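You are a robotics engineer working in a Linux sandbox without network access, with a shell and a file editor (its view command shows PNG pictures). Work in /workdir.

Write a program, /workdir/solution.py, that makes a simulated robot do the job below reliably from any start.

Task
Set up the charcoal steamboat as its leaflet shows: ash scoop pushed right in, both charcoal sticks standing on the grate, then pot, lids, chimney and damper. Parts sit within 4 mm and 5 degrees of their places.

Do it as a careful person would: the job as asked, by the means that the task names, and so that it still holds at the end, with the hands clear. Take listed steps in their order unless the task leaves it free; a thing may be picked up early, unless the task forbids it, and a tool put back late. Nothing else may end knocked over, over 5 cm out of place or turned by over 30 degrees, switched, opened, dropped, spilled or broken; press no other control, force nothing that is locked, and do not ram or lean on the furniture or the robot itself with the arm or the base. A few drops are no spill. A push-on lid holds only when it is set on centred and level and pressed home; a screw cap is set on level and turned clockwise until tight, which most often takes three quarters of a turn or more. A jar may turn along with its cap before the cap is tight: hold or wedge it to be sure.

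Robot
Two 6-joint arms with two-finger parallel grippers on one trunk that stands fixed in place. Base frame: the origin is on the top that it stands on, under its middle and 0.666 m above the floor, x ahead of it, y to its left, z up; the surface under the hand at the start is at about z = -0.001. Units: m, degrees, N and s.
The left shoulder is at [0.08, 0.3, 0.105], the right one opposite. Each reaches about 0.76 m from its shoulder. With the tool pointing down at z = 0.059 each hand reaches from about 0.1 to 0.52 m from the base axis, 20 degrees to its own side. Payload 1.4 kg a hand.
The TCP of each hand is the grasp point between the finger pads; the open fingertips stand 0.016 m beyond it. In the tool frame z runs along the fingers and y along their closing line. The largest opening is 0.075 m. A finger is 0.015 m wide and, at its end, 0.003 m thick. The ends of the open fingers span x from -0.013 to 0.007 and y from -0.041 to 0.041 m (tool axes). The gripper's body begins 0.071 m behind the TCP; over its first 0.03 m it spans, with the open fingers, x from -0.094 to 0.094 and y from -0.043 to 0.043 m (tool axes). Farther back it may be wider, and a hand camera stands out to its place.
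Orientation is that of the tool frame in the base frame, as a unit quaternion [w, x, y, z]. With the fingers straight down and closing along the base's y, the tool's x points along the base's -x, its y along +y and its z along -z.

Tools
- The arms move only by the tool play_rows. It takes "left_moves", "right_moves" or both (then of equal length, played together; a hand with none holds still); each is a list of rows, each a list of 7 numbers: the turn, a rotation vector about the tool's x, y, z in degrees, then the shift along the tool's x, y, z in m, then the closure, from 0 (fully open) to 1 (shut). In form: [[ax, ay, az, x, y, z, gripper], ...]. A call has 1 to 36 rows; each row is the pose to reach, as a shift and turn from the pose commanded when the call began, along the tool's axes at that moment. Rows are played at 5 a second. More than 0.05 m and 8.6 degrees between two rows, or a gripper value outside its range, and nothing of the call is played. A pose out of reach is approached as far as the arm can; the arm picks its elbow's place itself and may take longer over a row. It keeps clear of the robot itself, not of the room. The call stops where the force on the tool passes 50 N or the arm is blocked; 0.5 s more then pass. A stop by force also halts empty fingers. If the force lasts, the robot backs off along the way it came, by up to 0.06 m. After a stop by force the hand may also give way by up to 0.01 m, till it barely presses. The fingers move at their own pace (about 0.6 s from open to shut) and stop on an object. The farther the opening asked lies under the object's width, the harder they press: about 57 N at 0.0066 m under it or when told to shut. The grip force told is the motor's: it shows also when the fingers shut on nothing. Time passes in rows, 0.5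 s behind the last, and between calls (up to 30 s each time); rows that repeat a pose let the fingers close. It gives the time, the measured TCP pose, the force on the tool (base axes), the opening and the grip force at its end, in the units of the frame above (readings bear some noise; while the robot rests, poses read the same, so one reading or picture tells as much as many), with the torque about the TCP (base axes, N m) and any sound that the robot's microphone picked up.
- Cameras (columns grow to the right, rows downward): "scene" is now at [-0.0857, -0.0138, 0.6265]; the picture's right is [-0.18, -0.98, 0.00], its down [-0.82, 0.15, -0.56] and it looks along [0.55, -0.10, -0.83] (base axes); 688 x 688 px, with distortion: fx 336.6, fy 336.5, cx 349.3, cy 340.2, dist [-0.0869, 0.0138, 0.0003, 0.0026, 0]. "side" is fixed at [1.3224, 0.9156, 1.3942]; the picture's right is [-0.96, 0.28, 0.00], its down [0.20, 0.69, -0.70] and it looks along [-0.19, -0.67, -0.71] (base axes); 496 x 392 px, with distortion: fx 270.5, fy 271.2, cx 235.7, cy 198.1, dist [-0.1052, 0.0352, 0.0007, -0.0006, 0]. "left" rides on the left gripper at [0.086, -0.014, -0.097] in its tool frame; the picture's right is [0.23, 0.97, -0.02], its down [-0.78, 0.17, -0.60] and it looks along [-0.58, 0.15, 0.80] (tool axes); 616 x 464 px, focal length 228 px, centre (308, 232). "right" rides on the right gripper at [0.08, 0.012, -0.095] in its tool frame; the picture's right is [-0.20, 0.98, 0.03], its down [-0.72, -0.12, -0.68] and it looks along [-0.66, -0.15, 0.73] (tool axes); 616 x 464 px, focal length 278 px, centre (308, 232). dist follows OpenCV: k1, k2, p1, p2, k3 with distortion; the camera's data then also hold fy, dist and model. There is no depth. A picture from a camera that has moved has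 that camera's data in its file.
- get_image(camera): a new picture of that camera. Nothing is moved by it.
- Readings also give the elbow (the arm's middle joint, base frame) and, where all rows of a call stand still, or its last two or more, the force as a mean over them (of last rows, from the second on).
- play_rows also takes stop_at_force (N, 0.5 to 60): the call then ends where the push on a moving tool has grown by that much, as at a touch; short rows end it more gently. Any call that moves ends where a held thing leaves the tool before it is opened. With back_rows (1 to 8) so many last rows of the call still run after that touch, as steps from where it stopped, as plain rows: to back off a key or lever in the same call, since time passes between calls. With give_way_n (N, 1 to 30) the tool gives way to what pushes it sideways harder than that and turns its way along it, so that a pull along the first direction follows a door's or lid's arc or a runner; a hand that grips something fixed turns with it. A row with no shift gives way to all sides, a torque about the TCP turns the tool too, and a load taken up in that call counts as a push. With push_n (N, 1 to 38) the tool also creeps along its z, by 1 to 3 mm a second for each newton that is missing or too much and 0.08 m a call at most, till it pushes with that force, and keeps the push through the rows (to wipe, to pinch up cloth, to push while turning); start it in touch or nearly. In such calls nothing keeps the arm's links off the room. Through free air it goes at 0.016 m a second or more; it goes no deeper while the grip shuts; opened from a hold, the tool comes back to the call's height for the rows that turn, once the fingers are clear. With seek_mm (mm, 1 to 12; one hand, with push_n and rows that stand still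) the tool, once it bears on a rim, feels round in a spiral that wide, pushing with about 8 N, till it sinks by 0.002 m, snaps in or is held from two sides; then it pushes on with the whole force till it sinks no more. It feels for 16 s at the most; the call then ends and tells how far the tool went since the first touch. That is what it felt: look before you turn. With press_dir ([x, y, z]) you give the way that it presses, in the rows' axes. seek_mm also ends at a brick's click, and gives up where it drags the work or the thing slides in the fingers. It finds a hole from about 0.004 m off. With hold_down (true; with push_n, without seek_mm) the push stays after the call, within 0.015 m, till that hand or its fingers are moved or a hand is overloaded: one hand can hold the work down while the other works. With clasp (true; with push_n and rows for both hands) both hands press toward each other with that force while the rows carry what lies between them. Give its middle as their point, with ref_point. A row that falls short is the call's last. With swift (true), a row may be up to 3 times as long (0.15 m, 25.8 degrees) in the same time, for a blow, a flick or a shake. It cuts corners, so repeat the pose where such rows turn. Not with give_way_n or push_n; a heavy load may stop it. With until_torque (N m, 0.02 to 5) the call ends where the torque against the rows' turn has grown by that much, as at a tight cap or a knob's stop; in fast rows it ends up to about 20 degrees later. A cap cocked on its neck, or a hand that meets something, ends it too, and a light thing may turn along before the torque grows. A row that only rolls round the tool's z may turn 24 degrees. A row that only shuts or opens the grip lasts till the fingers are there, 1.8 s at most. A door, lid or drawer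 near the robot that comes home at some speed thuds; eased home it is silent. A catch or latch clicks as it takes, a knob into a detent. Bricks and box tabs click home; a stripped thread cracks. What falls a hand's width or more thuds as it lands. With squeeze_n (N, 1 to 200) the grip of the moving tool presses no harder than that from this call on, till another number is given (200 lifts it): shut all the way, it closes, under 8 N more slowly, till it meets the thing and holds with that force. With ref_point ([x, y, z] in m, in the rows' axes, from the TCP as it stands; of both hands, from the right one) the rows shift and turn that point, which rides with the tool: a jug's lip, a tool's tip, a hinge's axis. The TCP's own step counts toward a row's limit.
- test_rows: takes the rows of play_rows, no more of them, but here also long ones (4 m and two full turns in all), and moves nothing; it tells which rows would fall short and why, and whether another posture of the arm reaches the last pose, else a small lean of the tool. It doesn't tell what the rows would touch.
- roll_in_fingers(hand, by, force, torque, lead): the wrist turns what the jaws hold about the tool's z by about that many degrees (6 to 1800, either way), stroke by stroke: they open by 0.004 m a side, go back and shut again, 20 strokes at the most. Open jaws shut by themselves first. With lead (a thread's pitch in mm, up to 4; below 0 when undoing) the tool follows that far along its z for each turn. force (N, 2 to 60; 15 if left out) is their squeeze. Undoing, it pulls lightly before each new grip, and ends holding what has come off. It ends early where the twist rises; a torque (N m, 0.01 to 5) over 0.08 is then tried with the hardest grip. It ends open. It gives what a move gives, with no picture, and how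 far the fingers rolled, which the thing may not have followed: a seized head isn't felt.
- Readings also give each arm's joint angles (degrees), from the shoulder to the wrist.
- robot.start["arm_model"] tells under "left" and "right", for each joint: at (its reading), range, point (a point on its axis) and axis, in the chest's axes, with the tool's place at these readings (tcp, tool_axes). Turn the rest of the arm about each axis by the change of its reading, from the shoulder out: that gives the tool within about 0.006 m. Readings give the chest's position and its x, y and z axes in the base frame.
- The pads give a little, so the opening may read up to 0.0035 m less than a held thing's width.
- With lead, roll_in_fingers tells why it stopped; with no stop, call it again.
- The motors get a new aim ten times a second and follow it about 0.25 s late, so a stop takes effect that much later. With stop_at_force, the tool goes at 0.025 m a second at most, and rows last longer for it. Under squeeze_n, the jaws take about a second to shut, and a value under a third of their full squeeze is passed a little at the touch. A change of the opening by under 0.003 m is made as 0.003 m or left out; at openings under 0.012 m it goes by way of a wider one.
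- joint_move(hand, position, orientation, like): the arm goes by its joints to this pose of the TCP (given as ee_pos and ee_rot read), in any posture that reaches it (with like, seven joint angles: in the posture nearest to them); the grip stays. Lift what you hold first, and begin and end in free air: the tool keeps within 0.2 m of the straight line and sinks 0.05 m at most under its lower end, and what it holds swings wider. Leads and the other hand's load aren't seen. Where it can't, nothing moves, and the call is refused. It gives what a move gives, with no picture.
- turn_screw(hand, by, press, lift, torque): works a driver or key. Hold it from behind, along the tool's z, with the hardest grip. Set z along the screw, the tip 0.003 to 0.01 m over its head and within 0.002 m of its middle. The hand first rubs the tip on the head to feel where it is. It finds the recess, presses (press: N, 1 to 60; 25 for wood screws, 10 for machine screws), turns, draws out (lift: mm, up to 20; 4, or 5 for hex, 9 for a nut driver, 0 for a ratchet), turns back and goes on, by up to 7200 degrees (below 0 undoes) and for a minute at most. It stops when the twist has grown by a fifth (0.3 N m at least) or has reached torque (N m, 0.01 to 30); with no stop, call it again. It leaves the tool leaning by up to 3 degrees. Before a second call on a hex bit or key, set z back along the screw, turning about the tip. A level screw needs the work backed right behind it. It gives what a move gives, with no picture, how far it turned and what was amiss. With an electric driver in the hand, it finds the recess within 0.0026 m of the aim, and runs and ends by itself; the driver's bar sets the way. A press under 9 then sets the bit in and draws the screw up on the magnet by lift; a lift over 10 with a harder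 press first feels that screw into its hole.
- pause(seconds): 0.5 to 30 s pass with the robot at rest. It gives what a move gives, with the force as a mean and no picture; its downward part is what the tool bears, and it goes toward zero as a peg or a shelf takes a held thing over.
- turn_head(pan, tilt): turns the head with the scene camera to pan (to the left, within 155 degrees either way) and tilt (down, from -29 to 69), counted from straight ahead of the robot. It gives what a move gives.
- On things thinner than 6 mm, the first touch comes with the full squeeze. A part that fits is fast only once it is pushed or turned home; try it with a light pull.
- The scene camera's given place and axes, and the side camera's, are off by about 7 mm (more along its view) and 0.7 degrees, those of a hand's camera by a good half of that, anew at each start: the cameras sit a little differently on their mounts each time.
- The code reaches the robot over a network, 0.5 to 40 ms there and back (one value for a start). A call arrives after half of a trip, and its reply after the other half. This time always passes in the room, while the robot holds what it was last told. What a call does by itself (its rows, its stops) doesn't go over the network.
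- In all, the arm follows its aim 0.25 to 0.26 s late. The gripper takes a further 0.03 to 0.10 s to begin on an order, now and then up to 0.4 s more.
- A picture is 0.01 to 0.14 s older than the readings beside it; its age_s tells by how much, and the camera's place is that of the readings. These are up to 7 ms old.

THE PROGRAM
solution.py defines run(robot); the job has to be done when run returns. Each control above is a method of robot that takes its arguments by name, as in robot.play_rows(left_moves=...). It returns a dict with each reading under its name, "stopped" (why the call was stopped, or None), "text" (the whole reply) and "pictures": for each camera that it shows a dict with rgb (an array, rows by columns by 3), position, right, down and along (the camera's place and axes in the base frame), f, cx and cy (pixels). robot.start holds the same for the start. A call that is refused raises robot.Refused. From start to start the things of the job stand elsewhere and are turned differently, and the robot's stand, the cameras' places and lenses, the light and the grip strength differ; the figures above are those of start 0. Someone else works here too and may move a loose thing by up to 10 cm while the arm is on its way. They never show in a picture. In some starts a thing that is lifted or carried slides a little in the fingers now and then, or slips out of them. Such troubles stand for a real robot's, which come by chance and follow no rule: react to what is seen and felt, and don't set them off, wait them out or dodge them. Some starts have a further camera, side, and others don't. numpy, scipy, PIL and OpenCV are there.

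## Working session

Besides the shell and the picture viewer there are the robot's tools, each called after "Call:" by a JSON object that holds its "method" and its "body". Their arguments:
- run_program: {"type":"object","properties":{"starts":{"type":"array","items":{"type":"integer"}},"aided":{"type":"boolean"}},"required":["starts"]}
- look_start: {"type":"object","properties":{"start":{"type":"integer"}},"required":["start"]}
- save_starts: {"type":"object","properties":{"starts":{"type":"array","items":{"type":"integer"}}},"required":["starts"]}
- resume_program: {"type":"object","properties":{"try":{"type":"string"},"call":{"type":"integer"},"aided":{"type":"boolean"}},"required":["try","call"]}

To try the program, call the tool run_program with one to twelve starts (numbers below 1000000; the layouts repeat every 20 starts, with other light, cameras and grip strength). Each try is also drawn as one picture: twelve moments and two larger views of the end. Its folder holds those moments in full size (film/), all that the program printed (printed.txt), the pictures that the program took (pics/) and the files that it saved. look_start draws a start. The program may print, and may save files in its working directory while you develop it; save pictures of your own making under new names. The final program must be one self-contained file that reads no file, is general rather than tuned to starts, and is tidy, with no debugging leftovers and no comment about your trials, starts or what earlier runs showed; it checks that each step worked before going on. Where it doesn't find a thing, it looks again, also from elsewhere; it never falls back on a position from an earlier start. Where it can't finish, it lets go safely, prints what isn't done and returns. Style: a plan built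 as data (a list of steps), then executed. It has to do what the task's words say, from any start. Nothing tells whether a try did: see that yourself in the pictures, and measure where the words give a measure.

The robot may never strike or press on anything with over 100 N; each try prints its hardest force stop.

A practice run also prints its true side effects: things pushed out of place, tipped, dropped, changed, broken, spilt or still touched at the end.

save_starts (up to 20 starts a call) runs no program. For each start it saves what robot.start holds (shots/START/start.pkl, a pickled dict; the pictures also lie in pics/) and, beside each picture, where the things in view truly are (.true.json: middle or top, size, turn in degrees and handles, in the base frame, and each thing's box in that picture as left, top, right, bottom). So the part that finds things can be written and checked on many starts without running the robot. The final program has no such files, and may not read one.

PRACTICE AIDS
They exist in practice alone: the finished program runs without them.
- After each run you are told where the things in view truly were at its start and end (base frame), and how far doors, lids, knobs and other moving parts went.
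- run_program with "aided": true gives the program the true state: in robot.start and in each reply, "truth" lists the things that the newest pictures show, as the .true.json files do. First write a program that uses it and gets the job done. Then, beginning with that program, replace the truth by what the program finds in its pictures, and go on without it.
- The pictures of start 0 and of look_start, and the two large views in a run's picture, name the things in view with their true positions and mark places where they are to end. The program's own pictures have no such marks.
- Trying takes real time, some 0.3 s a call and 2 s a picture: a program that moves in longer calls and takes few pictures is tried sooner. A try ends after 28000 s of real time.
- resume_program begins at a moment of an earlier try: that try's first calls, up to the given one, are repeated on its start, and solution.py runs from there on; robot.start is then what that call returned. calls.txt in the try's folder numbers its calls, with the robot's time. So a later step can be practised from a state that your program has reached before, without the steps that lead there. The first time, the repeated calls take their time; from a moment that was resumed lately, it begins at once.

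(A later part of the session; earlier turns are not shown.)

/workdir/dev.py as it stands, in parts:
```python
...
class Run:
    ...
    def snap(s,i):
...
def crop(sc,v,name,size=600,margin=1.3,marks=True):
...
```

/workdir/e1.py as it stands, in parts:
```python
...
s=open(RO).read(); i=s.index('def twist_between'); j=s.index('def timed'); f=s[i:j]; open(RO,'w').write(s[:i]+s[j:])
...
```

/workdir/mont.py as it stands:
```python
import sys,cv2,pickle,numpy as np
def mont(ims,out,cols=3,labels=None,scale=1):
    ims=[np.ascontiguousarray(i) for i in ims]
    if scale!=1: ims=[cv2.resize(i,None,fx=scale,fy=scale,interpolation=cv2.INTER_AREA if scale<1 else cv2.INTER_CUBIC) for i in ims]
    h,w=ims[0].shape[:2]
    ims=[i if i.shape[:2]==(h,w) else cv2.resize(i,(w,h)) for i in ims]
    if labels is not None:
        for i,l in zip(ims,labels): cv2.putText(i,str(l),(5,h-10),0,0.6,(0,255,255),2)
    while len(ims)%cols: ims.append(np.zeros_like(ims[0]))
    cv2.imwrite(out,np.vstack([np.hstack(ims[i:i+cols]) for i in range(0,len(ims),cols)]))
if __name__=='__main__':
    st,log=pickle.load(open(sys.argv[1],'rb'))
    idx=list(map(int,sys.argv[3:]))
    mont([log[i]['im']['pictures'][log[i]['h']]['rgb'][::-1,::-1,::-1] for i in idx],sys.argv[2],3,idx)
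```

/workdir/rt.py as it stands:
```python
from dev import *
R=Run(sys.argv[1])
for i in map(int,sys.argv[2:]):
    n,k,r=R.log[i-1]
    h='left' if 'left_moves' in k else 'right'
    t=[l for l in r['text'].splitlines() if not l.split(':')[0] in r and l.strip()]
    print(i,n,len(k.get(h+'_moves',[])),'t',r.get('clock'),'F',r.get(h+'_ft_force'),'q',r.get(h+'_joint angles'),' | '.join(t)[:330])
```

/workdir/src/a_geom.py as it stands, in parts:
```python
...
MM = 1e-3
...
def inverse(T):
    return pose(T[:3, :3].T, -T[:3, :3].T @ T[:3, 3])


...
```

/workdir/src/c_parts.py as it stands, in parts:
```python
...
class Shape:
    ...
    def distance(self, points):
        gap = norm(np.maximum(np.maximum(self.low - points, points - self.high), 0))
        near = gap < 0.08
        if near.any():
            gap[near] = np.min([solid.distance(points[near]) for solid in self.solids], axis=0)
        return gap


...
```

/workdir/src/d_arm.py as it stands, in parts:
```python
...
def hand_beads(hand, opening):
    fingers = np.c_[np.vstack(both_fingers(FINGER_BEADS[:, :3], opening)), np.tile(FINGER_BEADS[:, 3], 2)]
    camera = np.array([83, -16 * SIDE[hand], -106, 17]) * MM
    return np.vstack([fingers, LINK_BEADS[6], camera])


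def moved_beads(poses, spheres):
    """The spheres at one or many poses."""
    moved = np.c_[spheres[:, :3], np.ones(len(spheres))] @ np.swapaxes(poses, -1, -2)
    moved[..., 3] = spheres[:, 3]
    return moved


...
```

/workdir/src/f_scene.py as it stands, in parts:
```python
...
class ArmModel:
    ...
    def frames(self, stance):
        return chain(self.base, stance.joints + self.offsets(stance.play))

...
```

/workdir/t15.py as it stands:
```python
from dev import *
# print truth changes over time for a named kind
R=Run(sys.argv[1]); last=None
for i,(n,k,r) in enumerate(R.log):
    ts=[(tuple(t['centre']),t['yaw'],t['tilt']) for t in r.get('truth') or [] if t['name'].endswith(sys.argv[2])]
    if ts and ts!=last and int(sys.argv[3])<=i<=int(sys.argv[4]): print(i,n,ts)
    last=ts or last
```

Call:
{"method": "run_program", "body": {"starts": [28,35,36,37,38,39,24,29], "aided": true}}

```text
start 28: the program ran to its end; ended at 666 s after 425 calls; force stops 0; side effects: none; picture: runs/016_start28/film.png
truly, at the start (base frame, m): ash scoop middle [0.326, -0.102, 0.023], turned 81.0 degrees; fire grate middle [0.286, 0.246, 0.033], turned -123.0 degrees; charcoal stick middle [0.245, 0.313, 0.031], turned 119.0 degrees; charcoal stick middle [0.252, 0.376, 0.031], turned -86.0 degrees; steamboat pot middle [0.434, 0.326, 0.066], turned -72.0 degrees; half lid middle [0.547, -0.25, 0.023], turned -66.0 degrees; half lid middle [0.378, -0.281, 0.023], turned -94.0 degrees; chimney middle [0.468, -0.109, 0.047], turned -122.0 degrees; damper middle [0.549, 0.046, 0.027], turned -137.0 degrees; steamboat stand middle [0.344, 0.065, 0.047], turned -85.0 degrees; steamboat board middle [0.398, 0.07, 0.003], turned -85.0 degrees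; steamboat leaflet middle [0.685, 0.095, 0.142], turned -85.0 degrees; staff t-shirt middle [0.295, 0.628, 0.044], its own corners (two of the hem, then the upper outer ends) [[0.197, 0.61, 0.003], [0.305, 0.65, -0.001], [0.222, 0.484, 0.009], [0.216, 0.685, -0.001]], the middle of its top edge [0.416, 0.604, 0.003], 12% lying open; oyster sauce bottle middle [0.516, 0.637, 0.129], turned 139.0 degrees
truly, at the end (base frame, m): ash scoop middle [0.304, 0.06, 0.035], turned -85.0 degrees; fire grate middle [0.344, 0.067, 0.079], turned 95.0 degrees; charcoal stick middle [0.343, 0.088, 0.083], turned 93.0 degrees; charcoal stick middle [0.346, 0.046, 0.083], turned 94.0 degrees; steamboat pot middle [0.345, 0.067, 0.134], turned -85.0 degrees; half lid middle [0.35, 0.015, 0.154], turned 5.0 degrees; half lid middle [0.341, 0.117, 0.154], turned -175.0 degrees; chimney middle [0.346, 0.066, 0.209], turned 32.0 degrees; damper middle [0.347, 0.065, 0.257], turned -130.0 degrees; staff t-shirt middle [0.295, 0.628, 0.044], its own corners (two of the hem, then the upper outer ends) [[0.197, 0.61, 0.003], [0.305, 0.65, -0.001], [0.222, 0.484, 0.009], [0.216, 0.685, -0.001]], the middle of its top edge [0.416, 0.604, 0.003], 12% lying open; steamboat stand middle [0.344, 0.065, 0.047], turned -85.0 degrees; steamboat board middle [0.398, 0.07, 0.003], turned -85.0 degrees; oyster sauce bottle middle [0.516, 0.637, 0.129], turned 139.0 degrees
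Trying again, as the scoop has left the fingers.
Trying again, as the right arm was stopped on its way.
Trying again, as the chimney has left the fingers.
The steamboat is set up.
1117 s real, 148 s cpu

start 35: the program ran to its end; ended at 674 s after 386 calls; force stops 0; side effects: none; picture: runs/016_start35/film.png
truly, at the start (base frame, m): ash scoop middle [0.323, -0.088, 0.024], turned -98.0 degrees; fire grate middle [0.301, 0.215, 0.034], turned -168.0 degrees; charcoal stick middle [0.301, 0.297, 0.032], turned -53.0 degrees; charcoal stick middle [0.189, 0.352, 0.02], turned 129.0 degrees; steamboat pot middle [0.451, 0.3, 0.066], turned 82.0 degrees; half lid middle [0.529, -0.279, 0.024], turned 111.0 degrees; half lid middle [0.31, -0.257, 0.024], turned -71.0 degrees; chimney middle [0.543, -0.03, 0.047], turned 176.0 degrees; damper middle [0.503, 0.09, 0.028], turned 46.0 degrees; vacuum flask middle [0.228, -0.503, 0.14], turned 61.0 degrees; steamboat stand middle [0.355, 0.04, 0.048], turned -89.0 degrees; steamboat board middle [0.409, 0.042, 0.005], turned -89.0 degrees; rice wine bottle middle [0.57, 0.56, 0.132], turned -23.0 degrees; staff t-shirt middle [0.34, 0.609, 0.045], its own corners (two of the hem, then the upper outer ends) [[0.24, 0.597, 0.004], [0.351, 0.63, 0.0], [0.258, 0.469, 0.011], [0.264, 0.671, 0.0]], the middle of its top edge [0.46, 0.577, 0.004], 12% lying open; steamboat leaflet middle [0.703, 0.04, 0.141], turned -89.0 degrees
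truly, at the end (base frame, m): ash scoop middle [0.312, 0.039, 0.036], turned -89.0 degrees; charcoal stick middle [0.354, 0.062, 0.083], turned 92.0 degrees; steamboat pot middle [0.354, 0.042, 0.132], turned 93.0 degrees; half lid middle [0.353, 0.095, 0.152], turned -179.0 degrees; half lid middle [0.357, -0.012, 0.152], turned 1.0 degrees; chimney middle [0.355, 0.042, 0.205], turned 176.0 degrees; damper middle [0.355, 0.041, 0.251], turned 45.0 degrees; vacuum flask middle [0.228, -0.503, 0.14], turned 61.0 degrees; staff t-shirt middle [0.34, 0.609, 0.045], its own corners (two of the hem, then the upper outer ends) [[0.24, 0.597, 0.004], [0.351, 0.63, 0.0], [0.258, 0.469, 0.011], [0.264, 0.671, 0.0]], the middle of its top edge [0.46, 0.577, 0.004], 12% lying open; rice wine bottle middle [0.57, 0.56, 0.132], turned -23.0 degrees; steamboat stand middle [0.355, 0.04, 0.048], turned -89.0 degrees; steamboat board middle [0.409, 0.042, 0.005], turned -89.0 degrees
Trying again, as the second stick isn't where it was.
Trying again, as the left arm was stopped on its way.
Trying again, as the left arm was stopped on its way.
The steamboat is set up.
1182 s real, 175 s cpu

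start 36: the program ran to its end; ended at 448 s after 284 calls; force stops 0; side effects: none; picture: runs/016_start36/film.png
truly, at the start (base frame, m): ash scoop middle [0.27, -0.259, 0.015], turned 101.0 degrees; fire grate middle [0.226, -0.008, 0.024], turned -120.0 degrees; charcoal stick middle [0.198, 0.087, 0.022], turned 85.0 degrees; charcoal stick middle [0.087, 0.098, 0.012], turned 126.0 degrees; steamboat pot middle [0.355, 0.063, 0.051], turned 121.0 degrees; half lid middle [0.42, -0.404, 0.015], turned -96.0 degrees; half lid middle [0.307, -0.38, 0.015], turned 95.0 degrees; chimney middle [0.446, -0.273, 0.035], turned 178.0 degrees; damper middle [0.464, -0.069, 0.019], turned -87.0 degrees; staff t-shirt middle [0.245, 0.355, 0.032], its own corners (two of the hem, then the upper outer ends) [[0.158, 0.338, -0.003], [0.253, 0.373, -0.005], [0.181, 0.228, 0.004], [0.175, 0.404, -0.006]], the middle of its top edge [0.35, 0.334, -0.002], 12% lying open; steamboat board middle [0.337, -0.133, -0.002], turned -85.0 degrees; steamboat stand middle [0.286, -0.138, 0.035], turned -85.0 degrees; steamboat leaflet middle [0.589, -0.111, 0.106], turned -85.0 degrees; light soy bottle middle [0.166, -0.622, 0.114], turned -121.0 degrees; jug middle [0.823, -0.141, 0.143], turned -125.0 degrees; folded staff t-shirt middle [0.069, 0.58, 0.019], turned -84.0 degrees
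truly, at the end (base frame, m): ash scoop middle [0.25, -0.14, 0.025], turned -85.0 degrees; fire grate middle [0.286, -0.138, 0.062], turned 96.0 degrees; charcoal stick middle [0.289, -0.157, 0.065], turned 36.0 degrees; charcoal stick middle [0.285, -0.119, 0.065], turned 95.0 degrees; steamboat pot middle [0.288, -0.138, 0.108], turned 95.0 degrees; half lid middle [0.292, -0.181, 0.124], turned 5.0 degrees; half lid middle [0.283, -0.093, 0.124], turned -175.0 degrees; chimney middle [0.288, -0.138, 0.169], turned 123.0 degrees; damper middle [0.288, -0.138, 0.209], turned -51.0 degrees; staff t-shirt middle [0.245, 0.355, 0.032], its own corners (two of the hem, then the upper outer ends) [[0.158, 0.338, -0.003], [0.253, 0.373, -0.005], [0.181, 0.228, 0.004], [0.175, 0.404, -0.006]], the middle of its top edge [0.35, 0.334, -0.002], 12% lying open; steamboat stand middle [0.286, -0.138, 0.035], turned -85.0 degrees; light soy bottle middle [0.166, -0.622, 0.114], turned -121.0 degrees; steamboat board middle [0.337, -0.133, -0.002], turned -85.0 degrees; folded staff t-shirt middle [0.069, 0.58, 0.019], turned -84.0 degrees; folded staff t-shirt middle [0.064, 0.574, 0.002], turned -86.0 degrees; steamboat leaflet middle [0.589, -0.111, 0.106], turned -85.0 degrees
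The steamboat is set up.
771 s real, 105 s cpu

start 37: the program ran to its end; ended at 498 s after 313 calls; force stops 0; side effects: none; picture: runs/016_start37/film.png
truly, at the start (base frame, m): ash scoop middle [0.282, -0.175, 0.018], turned 80.0 degrees; fire grate middle [0.27, 0.112, 0.027], turned -70.0 degrees; charcoal stick middle [0.166, 0.209, 0.006], turned -90.0 degrees; charcoal stick middle [0.22, 0.301, 0.025], turned 95.0 degrees; steamboat pot middle [0.437, 0.187, 0.058], turned -67.0 degrees; half lid middle [0.429, -0.341, 0.017], turned -62.0 degrees; half lid middle [0.294, -0.332, 0.017], turned 87.0 degrees; chimney middle [0.469, -0.127, 0.04], turned -131.0 degrees; damper middle [0.487, -0.03, 0.022], turned -55.0 degrees; staff t-shirt middle [0.348, 0.508, 0.037], its own corners (two of the hem, then the upper outer ends) [[0.25, 0.505, -0.002], [0.36, 0.527, -0.005], [0.257, 0.38, 0.005], [0.28, 0.574, -0.006]], the middle of its top edge [0.46, 0.467, -0.002], 12% lying open; steamboat board middle [0.367, -0.042, -0.001], turned -94.0 degrees; peanuts jar middle [0.598, -0.496, 0.06], turned 84.0 degrees; steamboat stand middle [0.311, -0.039, 0.04], turned -94.0 degrees; steamboat leaflet middle [0.648, -0.075, 0.114], turned -93.0 degrees
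truly, at the end (base frame, m): ash scoop middle [0.269, -0.036, 0.029], turned -94.0 degrees; fire grate middle [0.31, -0.039, 0.071], turned -94.0 degrees; charcoal stick middle [0.312, -0.019, 0.074], turned 85.0 degrees; charcoal stick middle [0.309, -0.061, 0.074], turned 87.0 degrees; steamboat pot middle [0.311, -0.038, 0.122], turned -93.0 degrees; half lid middle [0.308, -0.09, 0.141], turned -4.0 degrees; half lid middle [0.314, 0.013, 0.141], turned 176.0 degrees; chimney middle [0.311, -0.039, 0.192], turned -168.0 degrees; damper middle [0.312, -0.039, 0.236], turned -87.0 degrees; staff t-shirt middle [0.348, 0.508, 0.037], its own corners (two of the hem, then the upper outer ends) [[0.25, 0.505, -0.002], [0.36, 0.527, -0.005], [0.257, 0.38, 0.005], [0.28, 0.574, -0.006]], the middle of its top edge [0.46, 0.467, -0.002], 12% lying open; steamboat stand middle [0.311, -0.039, 0.04], turned -94.0 degrees; steamboat board middle [0.367, -0.042, -0.001], turned -94.0 degrees; peanuts jar middle [0.598, -0.496, 0.06], turned 84.0 degrees
Trying again, as the second lid isn't where it was.
The steamboat is set up.
843 s real, 119 s cpu

start 38: the program ran to its end; ended at 602 s after 380 calls; force stops 0; side effects: none; picture: runs/016_start38/film.png
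truly, at the start (base frame, m): ash scoop middle [0.268, -0.132, 0.02], turned 90.0 degrees; fire grate middle [0.232, 0.142, 0.029], turned 103.0 degrees; charcoal stick middle [0.127, 0.246, 0.01], turned 92.0 degrees; charcoal stick middle [0.215, 0.296, 0.027], turned 24.0 degrees; steamboat pot middle [0.384, 0.204, 0.056], turned -47.0 degrees; half lid middle [0.421, -0.225, 0.02], turned 108.0 degrees; half lid middle [0.296, -0.249, 0.02], turned 93.0 degrees; chimney middle [0.427, -0.084, 0.04], turned -166.0 degrees; damper middle [0.431, 0.02, 0.024], turned -167.0 degrees; staff t-shirt middle [0.259, 0.48, 0.036], its own corners (two of the hem, then the upper outer ends) [[0.172, 0.466, 0.002], [0.268, 0.498, 0.0], [0.192, 0.356, 0.009], [0.192, 0.531, -0.001]], the middle of its top edge [0.363, 0.456, 0.002], 12% lying open; steamboat board middle [0.333, -0.008, 0.003], turned -87.0 degrees; steamboat stand middle [0.284, -0.011, 0.041], turned -87.0 degrees; steamboat leaflet middle [0.585, 0.006, 0.111], turned -87.0 degrees; food tin middle [0.081, 0.494, 0.051], turned 132.0 degrees
truly, at the end (base frame, m): ash scoop middle [0.248, -0.014, 0.03], turned -87.0 degrees; fire grate middle [0.283, -0.012, 0.068], turned 93.0 degrees; charcoal stick middle [0.283, 0.006, 0.071], turned -28.0 degrees; charcoal stick middle [0.286, -0.031, 0.071], turned 152.0 degrees; steamboat pot middle [0.283, -0.011, 0.114], turned -86.0 degrees; half lid middle [0.281, 0.035, 0.131], turned -177.0 degrees; half lid middle [0.286, -0.055, 0.131], turned 3.0 degrees; chimney middle [0.283, -0.012, 0.177], turned 167.0 degrees; damper middle [0.284, -0.012, 0.218], turned -162.0 degrees; staff t-shirt middle [0.259, 0.48, 0.036], its own corners (two of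 the hem, then the upper outer ends) [[0.172, 0.466, 0.002], [0.268, 0.498, 0.0], [0.192, 0.356, 0.009], [0.192, 0.531, -0.001]], the middle of its top edge [0.363, 0.456, 0.002], 12% lying open; food tin middle [0.081, 0.494, 0.051], turned 132.0 degrees; steamboat stand middle [0.284, -0.011, 0.041], turned -87.0 degrees; steamboat board middle [0.333, -0.008, 0.003], turned -87.0 degrees; folded staff t-shirt middle [0.092, 0.709, 0.024], turned -86.0 degrees; folded staff t-shirt middle [0.087, 0.703, 0.007], turned -88.0 degrees
Trying again, as the left arm was stopped on its way.
Trying again, as the first stick doesn't go home.
The steamboat is set up.
1033 s real, 130 s cpu

start 39: the program ran to its end; ended at 586 s after 334 calls; force stops 0; side effects: none; picture: runs/016_start39/film.png
truly, at the start (base frame, m): ash scoop middle [0.306, -0.168, 0.014], turned 90.0 degrees; fire grate middle [0.249, 0.111, 0.023], turned 95.0 degrees; charcoal stick middle [0.24, 0.185, 0.021], turned 100.0 degrees; charcoal stick middle [0.066, 0.16, 0.011], turned -30.0 degrees; steamboat pot middle [0.402, 0.178, 0.05], turned 94.0 degrees; half lid middle [0.453, -0.272, 0.014], turned -95.0 degrees; half lid middle [0.299, -0.3, 0.014], turned -112.0 degrees; chimney middle [0.47, -0.139, 0.034], turned -122.0 degrees; damper middle [0.448, 0.002, 0.018], turned 116.0 degrees; staff t-shirt middle [0.254, 0.475, 0.033], its own corners (two of the hem, then the upper outer ends) [[0.163, 0.456, -0.004], [0.262, 0.494, -0.007], [0.19, 0.341, 0.003], [0.18, 0.525, -0.007]], the middle of its top edge [0.365, 0.455, -0.004], 12% lying open; steamboat stand middle [0.311, -0.04, 0.035], turned -84.0 degrees; spray bottle middle [0.67, -0.395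, 0.123], turned 77.0 degrees; steamboat board middle [0.36, -0.034, -0.003], turned -84.0 degrees; steamboat leaflet middle [0.63, -0.025, 0.104], turned -84.0 degrees
truly, at the end (base frame, m): ash scoop middle [0.271, -0.045, 0.024], turned -84.0 degrees; fire grate middle [0.309, -0.04, 0.062], turned 96.0 degrees; charcoal stick middle [0.314, -0.062, 0.065], turned 36.0 degrees; charcoal stick middle [0.309, -0.017, 0.065], turned 96.0 degrees; steamboat pot middle [0.311, -0.041, 0.108], turned 96.0 degrees; half lid middle [0.317, -0.091, 0.125], turned 6.0 degrees; half lid middle [0.307, 0.009, 0.125], turned -174.0 degrees; chimney middle [0.312, -0.041, 0.171], turned -176.0 degrees; damper middle [0.312, -0.041, 0.212], turned -174.0 degrees; staff t-shirt middle [0.254, 0.475, 0.033], its own corners (two of the hem, then the upper outer ends) [[0.163, 0.456, -0.004], [0.262, 0.494, -0.007], [0.19, 0.341, 0.003], [0.18, 0.525, -0.007]], the middle of its top edge [0.365, 0.455, -0.004], 12% lying open; steamboat stand middle [0.311, -0.04, 0.035], turned -84.0 degrees; steamboat board middle [0.36, -0.034, -0.003], turned -84.0 degrees; spray bottle middle [0.67, -0.395, 0.123], turned 77.0 degrees; folded staff t-shirt middle [0.065, 0.706, 0.019], turned -82.0 degrees
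Trying again, as the damper can't be taken where it seems to be.
The steamboat is set up.
990 s real, 175 s cpu

start 24: the program ran to its end; ended at 507 s after 321 calls; force stops 0; side effects: none; picture: runs/016_start24/film.png
truly, at the start (base frame, m): ash scoop middle [0.26, -0.166, 0.015], turned -90.0 degrees; fire grate middle [0.245, 0.082, 0.024], turned -12.0 degrees; charcoal stick middle [0.137, 0.232, 0.003], turned 85.0 degrees; charcoal stick middle [0.23, 0.206, 0.022], turned 100.0 degrees; steamboat pot middle [0.373, 0.162, 0.053], turned 126.0 degrees; half lid middle [0.391, -0.294, 0.015], turned 88.0 degrees; half lid middle [0.28, -0.292, 0.015], turned -89.0 degrees; chimney middle [0.458, -0.131, 0.036], turned 167.0 degrees; damper middle [0.418, -0.069, 0.019], turned 62.0 degrees; staff t-shirt middle [0.275, 0.439, 0.031], its own corners (two of the hem, then the upper outer ends) [[0.188, 0.429, -0.004], [0.285, 0.456, -0.007], [0.202, 0.318, 0.003], [0.21, 0.493, -0.007]], the middle of its top edge [0.379, 0.409, -0.004], 12% lying open; light soy bottle middle [0.593, -0.425, 0.112], turned 108.0 degrees; steamboat board middle [0.328, -0.054, -0.003], turned -89.0 degrees; steamboat stand middle [0.279, -0.055, 0.037], turned -89.0 degrees; steamboat leaflet middle [0.586, -0.068, 0.106], turned -89.0 degrees
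truly, at the end (base frame, m): ash scoop middle [0.242, -0.054, 0.026], turned -89.0 degrees; charcoal stick middle [0.277, -0.037, 0.069], turned -31.0 degrees; steamboat pot middle [0.278, -0.055, 0.115], turned 90.0 degrees; half lid middle [0.277, -0.009, 0.133], turned -180.0 degrees; half lid middle [0.279, -0.1, 0.133], turned 1.0 degrees; chimney middle [0.279, -0.054, 0.181], turned 138.0 degrees; damper middle [0.279, -0.053, 0.224], turned -28.0 degrees; staff t-shirt middle [0.275, 0.439, 0.031], its own corners (two of the hem, then the upper outer ends) [[0.188, 0.429, -0.004], [0.285, 0.456, -0.007], [0.202, 0.318, 0.003], [0.21, 0.493, -0.007]], the middle of its top edge [0.379, 0.409, -0.004], 12% lying open; light soy bottle middle [0.593, -0.425, 0.112], turned 108.0 degrees; steamboat stand middle [0.279, -0.055, 0.037], turned -89.0 degrees; steamboat board middle [0.328, -0.054, -0.003], turned -89.0 degrees; folded staff t-shirt middle [0.118, 0.676, 0.019], turned -88.0 degrees; folded staff t-shirt middle [0.113, 0.67, 0.001], turned -91.0 degrees; steamboat leaflet middle [0.586, -0.068, 0.106], turned -89.0 degrees
Trying again, as the chimney has left the fingers.
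The steamboat is set up.
882 s real, 117 s cpu

start 29: the program ran to its end; ended at 966 s after 349 calls; force stops 0; side effects: none; picture: runs/016_start29/film.png
truly, at the start (base frame, m): ash scoop middle [0.293, -0.25, 0.025], turned 103.0 degrees; fire grate middle [0.251, 0.067, 0.035], turned 174.0 degrees; charcoal stick middle [0.185, 0.195, 0.033], turned -8.0 degrees; charcoal stick middle [0.129, 0.241, 0.013], turned -99.0 degrees; steamboat pot middle [0.425, 0.124, 0.069], turned -106.0 degrees; half lid middle [0.51, -0.396, 0.025], turned 112.0 degrees; half lid middle [0.348, -0.363, 0.025], turned -95.0 degrees; chimney middle [0.488, -0.163, 0.049], turned 115.0 degrees; damper middle [0.524, -0.06, 0.029], turned 1.0 degrees; staff t-shirt middle [0.266, 0.445, 0.044], its own corners (two of the hem, then the upper outer ends) [[0.17, 0.425, 0.004], [0.276, 0.465, 0.001], [0.198, 0.302, 0.011], [0.188, 0.499, 0.001]], the middle of its top edge [0.385, 0.423, 0.004], 12% lying open; steamboat stand middle [0.325, -0.106, 0.05], turned -84.0 degrees; steamboat board middle [0.378, -0.1, 0.005], turned -84.0 degrees; steamboat leaflet middle [0.661, -0.07, 0.132], turned -84.0 degrees; light soy bottle middle [0.695, -0.485, 0.135], turned -138.0 degrees; food tin middle [0.415, -0.655, 0.059], turned 42.0 degrees; oyster sauce bottle middle [0.174, -0.632, 0.134], turned -153.0 degrees
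truly, at the end (base frame, m): ash scoop middle [0.342, -0.266, 0.021], turned -65.0 degrees; fire grate middle [0.251, 0.067, 0.035], turned 174.0 degrees; charcoal stick middle [0.185, 0.195, 0.033], turned -8.0 degrees; charcoal stick middle [0.129, 0.241, 0.013], turned -99.0 degrees; steamboat pot middle [0.425, 0.124, 0.069], turned -106.0 degrees; half lid middle [0.51, -0.396, 0.025], turned 112.0 degrees; half lid middle [0.348, -0.363, 0.025], turned -95.0 degrees; chimney middle [0.488, -0.163, 0.049], turned 115.0 degrees; damper middle [0.524, -0.06, 0.029], turned 1.0 degrees; staff t-shirt middle [0.266, 0.445, 0.044], its own corners (two of the hem, then the upper outer ends) [[0.17, 0.425, 0.004], [0.276, 0.465, 0.001], [0.198, 0.302, 0.011], [0.188, 0.499, 0.001]], the middle of its top edge [0.385, 0.423, 0.004], 12% lying open; steamboat stand middle [0.325, -0.106, 0.05], turned -84.0 degrees; oyster sauce bottle middle [0.174, -0.632, 0.134], turned -153.0 degrees; steamboat board middle [0.378, -0.1, 0.005], turned -84.0 degrees; food tin middle [0.415, -0.655, 0.059], turned 42.0 degrees; light soy bottle middle [0.695, -0.485, 0.135], turned -138.0 degrees; folded staff t-shirt middle [0.065, 0.693, 0.029], turned -83.0 degrees
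Trying again, as the scoop has left the fingers.
Trying again, as the scoop isn't where it was.
Trying again, as the scoop isn't where it was.
Trying again, as the scoop isn't where it was.
Trying again, as the scoop isn't where it was.
Trying again, as the scoop isn't where it was.
Trying again, as the scoop isn't where it was.
Trying again, as the scoop isn't where it was.
Trying again, as the scoop isn't where it was.
Trying again, as the scoop isn't where it was.
Stopping, as all attempts failed.
Not done: the ash scoop pushed into the stand; the grate in the stand; one charcoal stick on the grate; the other charcoal stick on the grate; the pot on the stand; one half lid on the pot; the other half lid on the pot; the chimney on the pot; the damper in the chimney.
1113 s real, 166 s cpu
```

```bash
cd /workdir; grep -v " look " runs/016_start29/notes.txt | cut -c1-150 | head -60; python t15.py 29 scoop 20 120 | head -20
```

```text
[24 55s] MOVE scoop right cost 1.7 to [ 280.2 -108.5   12.8] tilt 20.0 width 21.6
[29 84s]   glide right [  0.9   0.3 -11.5] left [ 0.9  1.3 -0.1] 0.3
[30 86s]   glide right [  0.9   1.3 -30.1] left [ 0.4  0.2 -1.2] 0.3
[32 92s] opening 22.4 for 21.6
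[33 95s]   glide right [ 0.  0. 40.] left [-2.5 -1.   2.6] 0.6
[35 105s] stopped stopped in row 8 (right hand): the held thing left the tool; the commanded pose is now the measured one [0.5, -0.2, 1.2] []
[35 105s] TROUBLE the scoop has left the fingers
[48 147s] found scoop [ 343.4 -262.8   15.7] 116.4 0.1
[50 158s] MOVE scoop right cost 1.9 to [ 280.7 -108.1   12.9] tilt 10.0 width 21.6
[55 170s]   glide right [  2.4 -10.8 -10.4] left [ 0.2 -0.9 -0.7] 0.3
[56 173s] stopped stopped in row 7 (right hand): the force on the tool changed by as much as was asked; the commanded pose now lies on the row's line,
[56 173s]   glide right [  0.2  -0.9 -30.7] left [ 0.6 -0.9 -9.4] 0.3
[59 180s]   glide right [ 0.  0. 40.] left [-1.6  0.7  2. ] 0.2
[59 180s] TROUBLE the scoop isn't where it was
[72 223s] found scoop [ 342.7 -260.3   15.5] 115.5 0.1
[74 231s] MOVE scoop right cost 1.9 to [ 280.4 -106.6   13. ] tilt 10.0 width 21.6
[79 242s]   glide right [  3.2  -0.2 -12.1] left [ 1.7 -1.2 -1.3] 0.5
[80 245s] stopped stopped in row 7 (right hand): the force on the tool changed by as much as was asked; the commanded pose now lies on the row's line,
[80 245s]   glide right [  1.7  -1.2 -31.3] left [ 0.6 -0.9 -9.9] 0.6
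[83 252s]   glide right [ 0.  0. 40.] left [-1.6  0.7  2.8] 0.2
[83 252s] TROUBLE the scoop isn't where it was
[120 380s] found scoop [ 342.2 -260.5   15.2] 115.5 0.1
[122 395s] MOVE scoop right cost 1.9 to [ 280.2 -106.6   13.2] tilt 10.0 width 21.6
[127 406s]   glide right [ -0.7  -1.  -12.4] left [ 0.  -0.6 -2.4] 0.5
[128 409s] stopped stopped in row 7 (right hand): the force on the tool changed by as much as was asked; the commanded pose now lies on the row's line
[128 409s]   glide right [  0.   -0.6 -32.4] left [  0.6   0.4 -10.3] 0.8
[131 417s]   glide right [ 0.  0. 40.] left [-1.9  0.3  2.4] 0.3
[131 417s] TROUBLE the scoop isn't where it was
[144 464s] found scoop [ 341.5 -260.8   15.8] 115.5 0.1
[146 475s] MOVE scoop right cost 1.9 to [ 280.2 -106.6   13.3] tilt 10.0 width 21.6
[151 486s]   glide right [ 2.6  0.7 -9.8] left [ 1.9  0.1 -0.2] 0.2
[152 489s] stopped stopped in row 7 (right hand): the force on the tool changed by as much as was asked; the commanded pose now lies on the row's line
[152 489s]   glide right [  1.9   0.1 -30.2] left [ 1.9  0.1 -9.4] 0.5
[155 496s]   glide right [ 0.  0. 40.] left [-2.   0.3  3. ] 0.2
[155 496s] TROUBLE the scoop isn't where it was
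[168 543s] found scoop [ 341.1 -260.8   15.8] 115.5 0.2
[170 554s] MOVE scoop right cost 1.9 to [ 280.2 -106.6   13.3] tilt 10.0 width 21.6
[175 565s]   glide right [  1.9   0.9 -11.5] left [ 0.9  0.6 -1.6] 0.4
[176 568s] stopped stopped in row 7 (right hand): the force on the tool changed by as much as was asked; the commanded pose now lies on the row's line
[176 568s]   glide right [  0.9   0.6 -31.6] left [ 2.9 -0.2 -9.1] 0.2
[179 574s]   glide right [ 0.  0. 40.] left [-2.3 -0.5  3.2] 0.3
[179 574s] TROUBLE the scoop isn't where it was
[216 694s] found scoop [ 341.3 -260.8   16.1] 115.6 0.1
[218 709s] MOVE scoop right cost 1.9 to [ 280.2 -106.6   13.4] tilt 10.0 width 21.6
[223 720s]   glide right [  0.8   0.7 -11.2] left [ 1.5  1.8 -0.5] 0.2
[224 723s] stopped stopped in row 7 (right hand): the force on the tool changed by as much as was asked; the commanded pose now lies on the row's line
[224 723s]   glide right [  1.5   1.8 -30.5] left [ 1.5  1.  -9.4] 0.5
[227 729s]   glide right [ 0.  0. 40.] left [-2.2  0.3  2.9] 0.3
[227 729s] TROUBLE the scoop isn't where it was
[264 849s] found scoop [ 340.4 -261.3   16.2] 115.6 0.1
[266 864s] MOVE scoop right cost 1.9 to [ 280.2 -106.4   13.4] tilt 10.0 width 21.6
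[271 874s]   glide right [ -1.7   0.9 -11.6] left [-0.1  0.6 -2. ] 0.8
[272 877s] stopped stopped in row 7 (right hand): the force on the tool changed by as much as was asked; the commanded pose now lies on the row's line
[272 877s]   glide right [ -0.1   0.6 -32. ] left [ 0.2 -0.  -9.4] 1.4
[275 883s]   glide right [ 0.  0. 40.] left [-2.2 -0.9  3.1] 0.2
[275 883s] TROUBLE the scoop isn't where it was
[312 998s] found scoop [ 340.3 -261.3   16.3] 115.6 0.1
[314 1012s] MOVE scoop right cost 1.9 to [ 280.3 -106.4   13.5] tilt 10.0 width 21.6
[319 1023s]   glide right [  0.7   1.9 -11.4] left [ 1.   0.6 -1.2] 0.5
[320 1026s] stopped stopped in row 7 (right hand): the force on the tool changed by as much as was asked; the commanded pose now lies on the row's lin
31 play_rows [((0.293, -0.25, 0.025), 102.0, 0)]
32 play_rows [((0.296, -0.249, 0.062), 102.0, 1)]
34 play_rows [((0.346, -0.264, 0.021), -64.0, 175)]
55 play_rows [((0.346, -0.264, 0.021), -65.0, 174)]
57 play_rows [((0.345, -0.264, 0.021), -65.0, 174)]
```

```bash
cd /workdir && for s in 28 35 37 38 39 24; do echo == $s; grep "TROUBLE\|MOVE\|found\|SUSPECT\|stopped\|RETREAT" runs/016_start$s/notes.txt | cut -c1-150 | grep -B2 -A2 "TROUBLE\|stopped\|RETREAT"; done
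```

```text
== 28
[24 60s] MOVE scoop right cost 3.5 to [312.5 -92.7  -0.4] tilt 20.0 width 17.2
[47 130s] MOVE scoop right cost 1.3 to [306.5  63.6  12.5] tilt 20.0 width 17.2
[58 170s] stopped stopped in row 28 (right hand): the held thing left the tool; the commanded pose is now the measured one [-0.6, -0.7, -0.4] []
[58 170s] TROUBLE the scoop has left the fingers
[63 184s] found scoop [216.6 -52.1   9.9] -33.5 11.1
[65 192s] MOVE scoop right cost 1.6 to [306.   63.1  12.6] tilt 20.0 width 17.2
--
[291 739s] MOVE first lid right cost 1.3 to [345.9  68.8 132.1] tilt 50.0 width 21.3
[327 829s] MOVE chimney right cost 0.6 to [346.2  69.4 162.5] tilt 40.0 width 44.4
[338 855s] stopped stopped in row 4 (right hand): the held thing left the tool; the commanded pose is now the measured one [2.9, -0.1, -0.8] []
[340 860s] TROUBLE the right arm was stopped on its way
[342 868s] TROUBLE the chimney has left the fingers
[347 880s] found chimney [ 413.6 -194.4   27.1] -120.9 95.0
[349 888s] MOVE chimney right cost 4.7 to [346.3  69.1 162.5] tilt 60.0 width 44.4
== 35
[24 58s] MOVE scoop right cost 1.5 to [314.5  37.6  12.1] tilt 20.0 width 18.2
[64 169s] RETREAT
[96 319s] MOVE grate left cost 0.1 to [356.5  38.8  46.1] tilt 20.0 width 12.3
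[121 385s] MOVE first stick left cost 1.6 to [357.4  16.6  51.5] tilt 30.0 width 30.8
[149 454s] MOVE second stick left cost 1.6 to [356.5  61.7  51.2] tilt 20.0 width 30.8
[152 465s]   SUSPECT second stick 0.0 100 True
[152 465s] TROUBLE the second stick isn't where it was
[157 478s] found second stick [136.7 370.   11.1] 5.8 0.0
[159 504s] MOVE second stick left cost 4.3 to [356.1  61.7  51.2] tilt -20.0 width 26.7
[161 521s] stopped None [1.3, -0.6, 1.5] ["row 12 (row 12: the arm would meet the robot's body; short by 0.007 m and 1.0 degrees)"]
[162 522s] TROUBLE the left arm was stopped on its way
[164 531s] MOVE second stick left cost 6.5 to [356.2  61.6  51.2] tilt 10.0 width 30.8
[166 538s] stopped None [0.3, -0.6, 2.0] ["row 9 (row 9: the arm would meet the robot's body; short by 0.015 m and 1.0 degrees)"]
[167 539s] TROUBLE the left arm was stopped on its way
[169 562s] MOVE second stick left cost 7.7 to [356.1  61.3  51.2] tilt -10.0 width 26.7
[184 613s] stopped stopped in row 8 (left hand): the force on the tool changed by as much as was asked; the commanded pose now lies on the row's line,
[186 615s] RETREAT
[204 672s] MOVE pot left cost 0.2 to [356.2  38.3  66.6] tilt 30.0 width 49.4
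[236 757s] MOVE first lid right cost 0.6 to [356.2  38.7 128.5] tilt 30.0 width 22.4
== 37
[189 516s] MOVE second lid right cost 0.1 to [310.3 -36.6 123.9] tilt 20.0 width 22.0
[193 525s]   SUSPECT second lid 0.1 185 True
[193 525s] TROUBLE the second lid isn't where it was
[197 534s] found second lid [ 414.9 -312.4   12.8] -62.1 0.1
[199 543s] MOVE second lid right cost 0.1 to [310.6 -36.9 123.9] tilt 20.0 width 22.0
== 38
[24 60s] MOVE scoop left cost 6.8 to [262.1 251.7  -0.4] tilt 20.0 width 15.3
[41 126s] TROUBLE the left arm was stopped on its way
[58 171s] MOVE scoop left cost 2.3 to [253.5 -11.   10.8] tilt 10.0 width 15.3
[99 261s] MOVE grate left cost 0.0 to [288.5  -9.4  40. ] tilt 10.0 width 10.4
[122 323s] MOVE first stick left cost 2.6 to [289.3 -28.1  44.8] tilt -20.0 width 22.5
[143 380s] RETREAT
[154 425s] RETREAT
[165 481s] RETREAT
[167 489s] TROUBLE the first stick doesn't go home
[183 531s] MOVE first stick left cost 2.2 to [289.3 -29.   45. ] tilt 30.0 width 26.0
[209 592s] MOVE second stick left cost 6.1 to [287.1   9.6  44.7] tilt 65.0 width 26.0
== 39
[237 695s] MOVE chimney right cost 0.3 to [311.4 -38.7 137.6] tilt 30.0 width 43.6
[269 783s] MOVE damper left cost inf to [310.9 -38.4 193.5] tilt -30.0 width 20.9
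[269 783s] TROUBLE the damper can't be taken where it seems to be
[274 798s] found damper [446.7   2.9  15.9] -0.0 0.0
[276 820s] MOVE damper left cost 7.0 to [369.6 144.7   0. ] tilt -10.0 width 20.9
== 24
[211 537s] MOVE first lid right cost 0.1 to [276.8 -56.8 118. ] tilt 20.0 width 18.9
[242 620s] MOVE chimney right cost 0.8 to [276.7 -57.7 145.4] tilt 40.0 width 39.6
[253 651s] stopped stopped in row 4 (right hand): the held thing left the tool; the commanded pose is now the measured one [0.8, 0.0, -0.7] []
[253 651s] TROUBLE the chimney has left the fingers
[258 661s] found chimney [ 452.5 -129.4   34.5] -0.0 0.0
[260 672s] MOVE chimney right cost 0.8 to [276.7 -57.1 145.4] tilt 40.0 width 39.6
```

```bash
cd /workdir && f(){ awk -F'[][ ]' -v a=$2 -v b=$3 '$2>=a && $2<=b' runs/016_start$1/notes.txt | grep -v " look " | cut -c1-110; }; f 35 40 96; echo; f 35 178 204; echo; f 38 30 42; python rt.py 38 37 38 39;  f 38 133 156
```

```text
[40 115s] line up [-3.2 -0.4 -1. ] 0.8
[41 119s]   glide right [ 3.1  0.3 -0.3] left [ 1.9 -0.2  0.1] 0.7
[43 122s] line up [-2.3 -0.2 -1.6] 0.6
[44 124s]   glide right [ 2.2 -0.   0.6] left [ 1.9 -0.8 -0.1] 0.5
[46 127s] line up [-1.8  0.  -1.6] 0.5
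[47 129s]   glide right [ 1.7 -0.4  0.7] left [ 0.  -1.2  0. ] 0.2
[49 132s] line up [ 0.2  0.1 -0.5] 0.3
[50 135s]   glide right [13.9 -0.4 -0.3] left [-0.1  1.6 -0.3] 0.4
[52 140s] line up [-0.2 -2.   0.5] 0.3
[53 143s]   glide right [0.3 1.9 0. ] left [-0.2  0.9 -0.3] 0.3
[55 146s] line up [ 0.4 -1.4  0.3] 0.3
[56 150s]   glide right [-0.3  1.3  0.3] left [-0.   0.9 -0.2] 0.3
[58 153s] line up [ 0.3 -1.4  0.2] 0.3
[59 157s]   glide right [-0.3  1.4  0.3] left [-0.5  0.5  0.2] 0.3
[61 160s] line up [ 0.5 -0.9 -0.2] 0.3
[62 166s]   glide right [11.5  1.1  0.2] left [6.2 0.4 0.2] 1.8
[64 169s] line up [-7.  -1.1 -0.5] 0.5
[64 169s] RETREAT
[65 176s]   glide right [-4.8 -0.9  0.1] left [-1.  -0.3  2.2] 0.7
[66 181s]   glide right [-15.4   0.9   3.1] left [-1.2 -1.4  1.7] 0.8
[67 187s]   glide right [-3.8 -2.2 74.4] left [-1.8 -1.3  0.5] 0.7
[70 193s]   glide right [-3.3 -1.   2.4] left [-0.4  0.2 -1.3] 0.7
[71 199s]   glide right [  1.8   0.3 -73.6] left [ 0.1  0.7 -2.6] 0.6
[73 202s] line up [-1.1 -0.2  3.7] 0.8
[74 205s]   glide right [ 1.2  0.6 -2.3] left [-0.6  0.5 -0.4] 0.3
[76 206s] line up [ 0.6 -1.1  0.1] 0.2
[77 216s]   glide right [13.5  1.2 -0.8] left [-0.7  0.3 -0.1] 0.3
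[79 219s] line up [ 1.1 -0.9  0.1] 0.3
[80 231s]   glide right [10.9  0.7 -0.1] left [-0.7 -0.5 -0. ] 0.1
[82 234s] line up [0.8 0.5 0. ] 0.3
[83 252s]   glide right [19.8  0.1  0.5] left [ 0.2 -0.3  0.2] 0.2
[85 256s] line up [-0.   0.3  0.3] 0.5
[87 277s]   glide right [25.   0.4  0.8] left [-0.3  0.3  0.5] 0.3
[89 281s] line up [ 0.6  0.1 -0.4] 0.4
[90 300s]   glide right [17.4  0.7 -0.4] left [ 5.   0.4 -1. ] 1.1
[92 304s] sits? scoop [-0.7  0.2 -0.1] 0.6
[94 315s]   glide right [ 0.   0.  75.4] left [-1.7 -0.7 -0.9] 0.6
[96 318s] SITS? scoop [-0.7  0.1 -0.2] 0.5
[96 319s] MOVE grate left cost 0.1 to [356.5  38.8  46.1] tilt 20.0 width 12.3

[178 591s]   glide left [ 0.  0. 40.] left [-1.  -0.5  1.5] 0.1
[183 607s]   glide left [ 4.9 -3.3  5.3] left [-1.   1.9 -1.7] 0.9
[184 613s] stopped stopped in row 8 (left hand): the force on the tool changed by as much as was asked; the co
[184 613s]   glide left [ -1.    1.9 -29.7] left [  1.9   7.7 -13.7] 3.3
[186 615s] line up [-2.  -9.3 13.6] 4.2
[186 615s] RETREAT
[187 620s]   glide left [ 2.7  5.4 16.2] left [ 0.3 -0.2  0.9] 0.4
[190 626s]   glide left [ -1.    0.1 -28.1] left [ 0.2 -0.4  2.1] 0.4
[192 628s] line up [-0.8  1.1 -2.8] 0.7
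[194 643s]   glide left [  0.3  -0.9 -19.1] left [-0.2 -0.1  0.4] 0.5
[196 645s] line up [-0.5 -0.  -0.2] 0.7
[197 656s]   glide left [ 0.2  0.3 -6.3] left [-0.  -0.6 -2.1] 0.2
[199 658s] sits? second stick [-0.3  0.2  1. ] 0.1
[200 663s]   glide left [0. 0. 0.] left [ 1.9  1.1 -0.5] 0.6
[202 668s]   glide left [ 0.  0. 55.] left [3.2 1.1 1.2] 0.2
[204 671s] SITS? second stick [-0.6 -0.1  0.4] 0.5
[204 672s] MOVE pot left cost 0.2 to [356.2  38.3  66.6] tilt 30.0 width 49.4

[30 93s]   glide left [  1.2  -1.4 -26.5] left [ 2.2 -0.7  1.5] 0.6
[32 96s]   glide left [ 1.8 -1.1  2.9] left [ 1.  -0.5  2. ] 0.5
[34 101s]   glide left [ 1.4 -0.3  2.3] left [0.6 0.4 0.5] 0.3
[36 104s] opening 15.1 for 15.3
[37 109s]   glide left [ 0.  0. 40.] left [  3.   -5.5 -26.2] 0.4
[41 126s] TROUBLE the left arm was stopped on its way
[42 131s]   glide left [ 0.  0. 40.] left [ 3.2 -0.7 19.7] 0.2
37 play_rows 13 t 73.5 F [-1.8, 4.1, -2.6] q [60.2, 54.9, 0.0, 32.7, 82.9, 105.2, 59.2] 
38 get_image 0 t None F None q None 
39 play_rows 36 t 82.0 F [0.5, -1.3, 0.0] q [19.7, -14.3, 0.0, 132.4, 66.9, 68.8, -100.6] 
[137 366s]   glide left [ 0.7 -2.8  1.3] left [ 0.9 -1.9  1.4] 0.7
[138 369s]   glide left [  0.9  -1.9 -23. ] left [ 1.1 -0.4 -0.3] 0.4
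[140 372s] line up [-0.4  0.9  0.1] 0.5
[141 378s]   glide left [  0.4  -0.7 -19.3] left [ 1.6  3.4 -6.4] 1.7
[143 380s] line up [-2.1 -4.5  7.2] 1.8
[143 380s] RETREAT
[144 386s]   glide left [ 1.5  4.4 12.2] left [-0.6  1.7  1.2] 0.6
[145 389s]   glide left [-1.1  3.1 24.2] left [-0.8  1.2 -0.5] 0.4
[148 394s]   glide left [  0.3  -0.7 -22.4] left [ 0.5 -0.6  0. ] 0.5
[150 396s]   regained first stick 0.7 0.8 [-0.   0.1  0.1  0.   0.1 -0. ]
[150 396s] line up [-0.1  1.   0.3] 0.5
[152 423s]   glide left [  0.4  -0.9 -19.5] left [ 1.4  1.3 -7.1] 1.5
[154 425s] line up [-1.4 -1.7  8.3] 1.6
[154 425s] RETREAT
[155 432s]   glide left [ 0.8  1.8 11.3] left [-0.4  0.7  3.1] 0.3
[156 435s]   glide left [-0.3  0.7 25.5] left [-0.5  0.9  0.5] 0.4
```

```bash
cd /workdir && awk -F'[][ ]' '$2>=143 && $2<=143' runs/016_start38/notes.txt | grep look | cut -c1-60; cat sv.py; python - <<'E'
from dev import *
R=Run(38)
i=[k for k,s in enumerate(R.snaps) if s[1]==143 and s[0]==1][0]
sc,vs=R.snap(i)
b=sc.parts['first stick']; T=sc.arms['left'].frames(vs[0].stances['left'])[6]
sp=moved_beads(T,hand_beads('left',vs[0].stances['left'].opening))
for n in ('stand','grate','pot','scoop'):
    p=sc.parts[n]; g=p.distance(p.pose,sp[:,:3])-sp[:,3]; print(n,g.min()/MM,hand_beads('left',.0225)[g.argmin()]/MM)
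print(inverse(sc.parts['stand'].pose)@T, b.scale)
cv2.imwrite('v/a.png',np.hstack([crop(sc,v,'stand',640,1.5,False) for v in vs]))
E
```

```text
[143 380s]   look 72 l r boar:8/9 stan:9/9 pot:-/8 fid:8/9 s
from dev import *
# sv.py START then items part:snap:hand (negative snap = no overlay)
R=Run(sys.argv[1]); ims=[]; L=[]
for a in sys.argv[2:]:
    name,i,hs=(a+':lr').split(':')[:3]; i=int(i); sc,views=R.snap(abs(i))
    name={'fl':'first lid','sl':'second lid','fs':'first stick','ss':'second stick'}.get(name,name)
    for v in [v for v in views if v.hand[0] in hs][-4:]: ims.append(draw(sc,v) if name=='all' else crop(sc,v,name,marks=i>=0,margin=1.12 if name in('pot','stand') else 1.4)); L.append(f'{i} {v.hand}')
mont(ims,'v/a.png',2 if len(ims) in(2,4) else min(3,len(ims)),L,1 if len(ims)<5 else .8)
stand 11.305421176282431 [  2.82 -12.95  14.     1.7 ]
grate -1.9663766307108048 [-16.7   13.75   2.     2.3 ]
pot 57.87695428636877 [-64.25  13.   -76.    15.  ]
scoop 45.27373423859093 [-6.3  12.95 14.    1.7 ]
[[ 0.8  -0.49  0.33  0.02]
 [-0.46 -0.87 -0.17 -0.  ]
 [ 0.37 -0.01 -0.93  0.09]
 [ 0.    0.    0.    1.  ]] [0.91 0.91 0.87]
```

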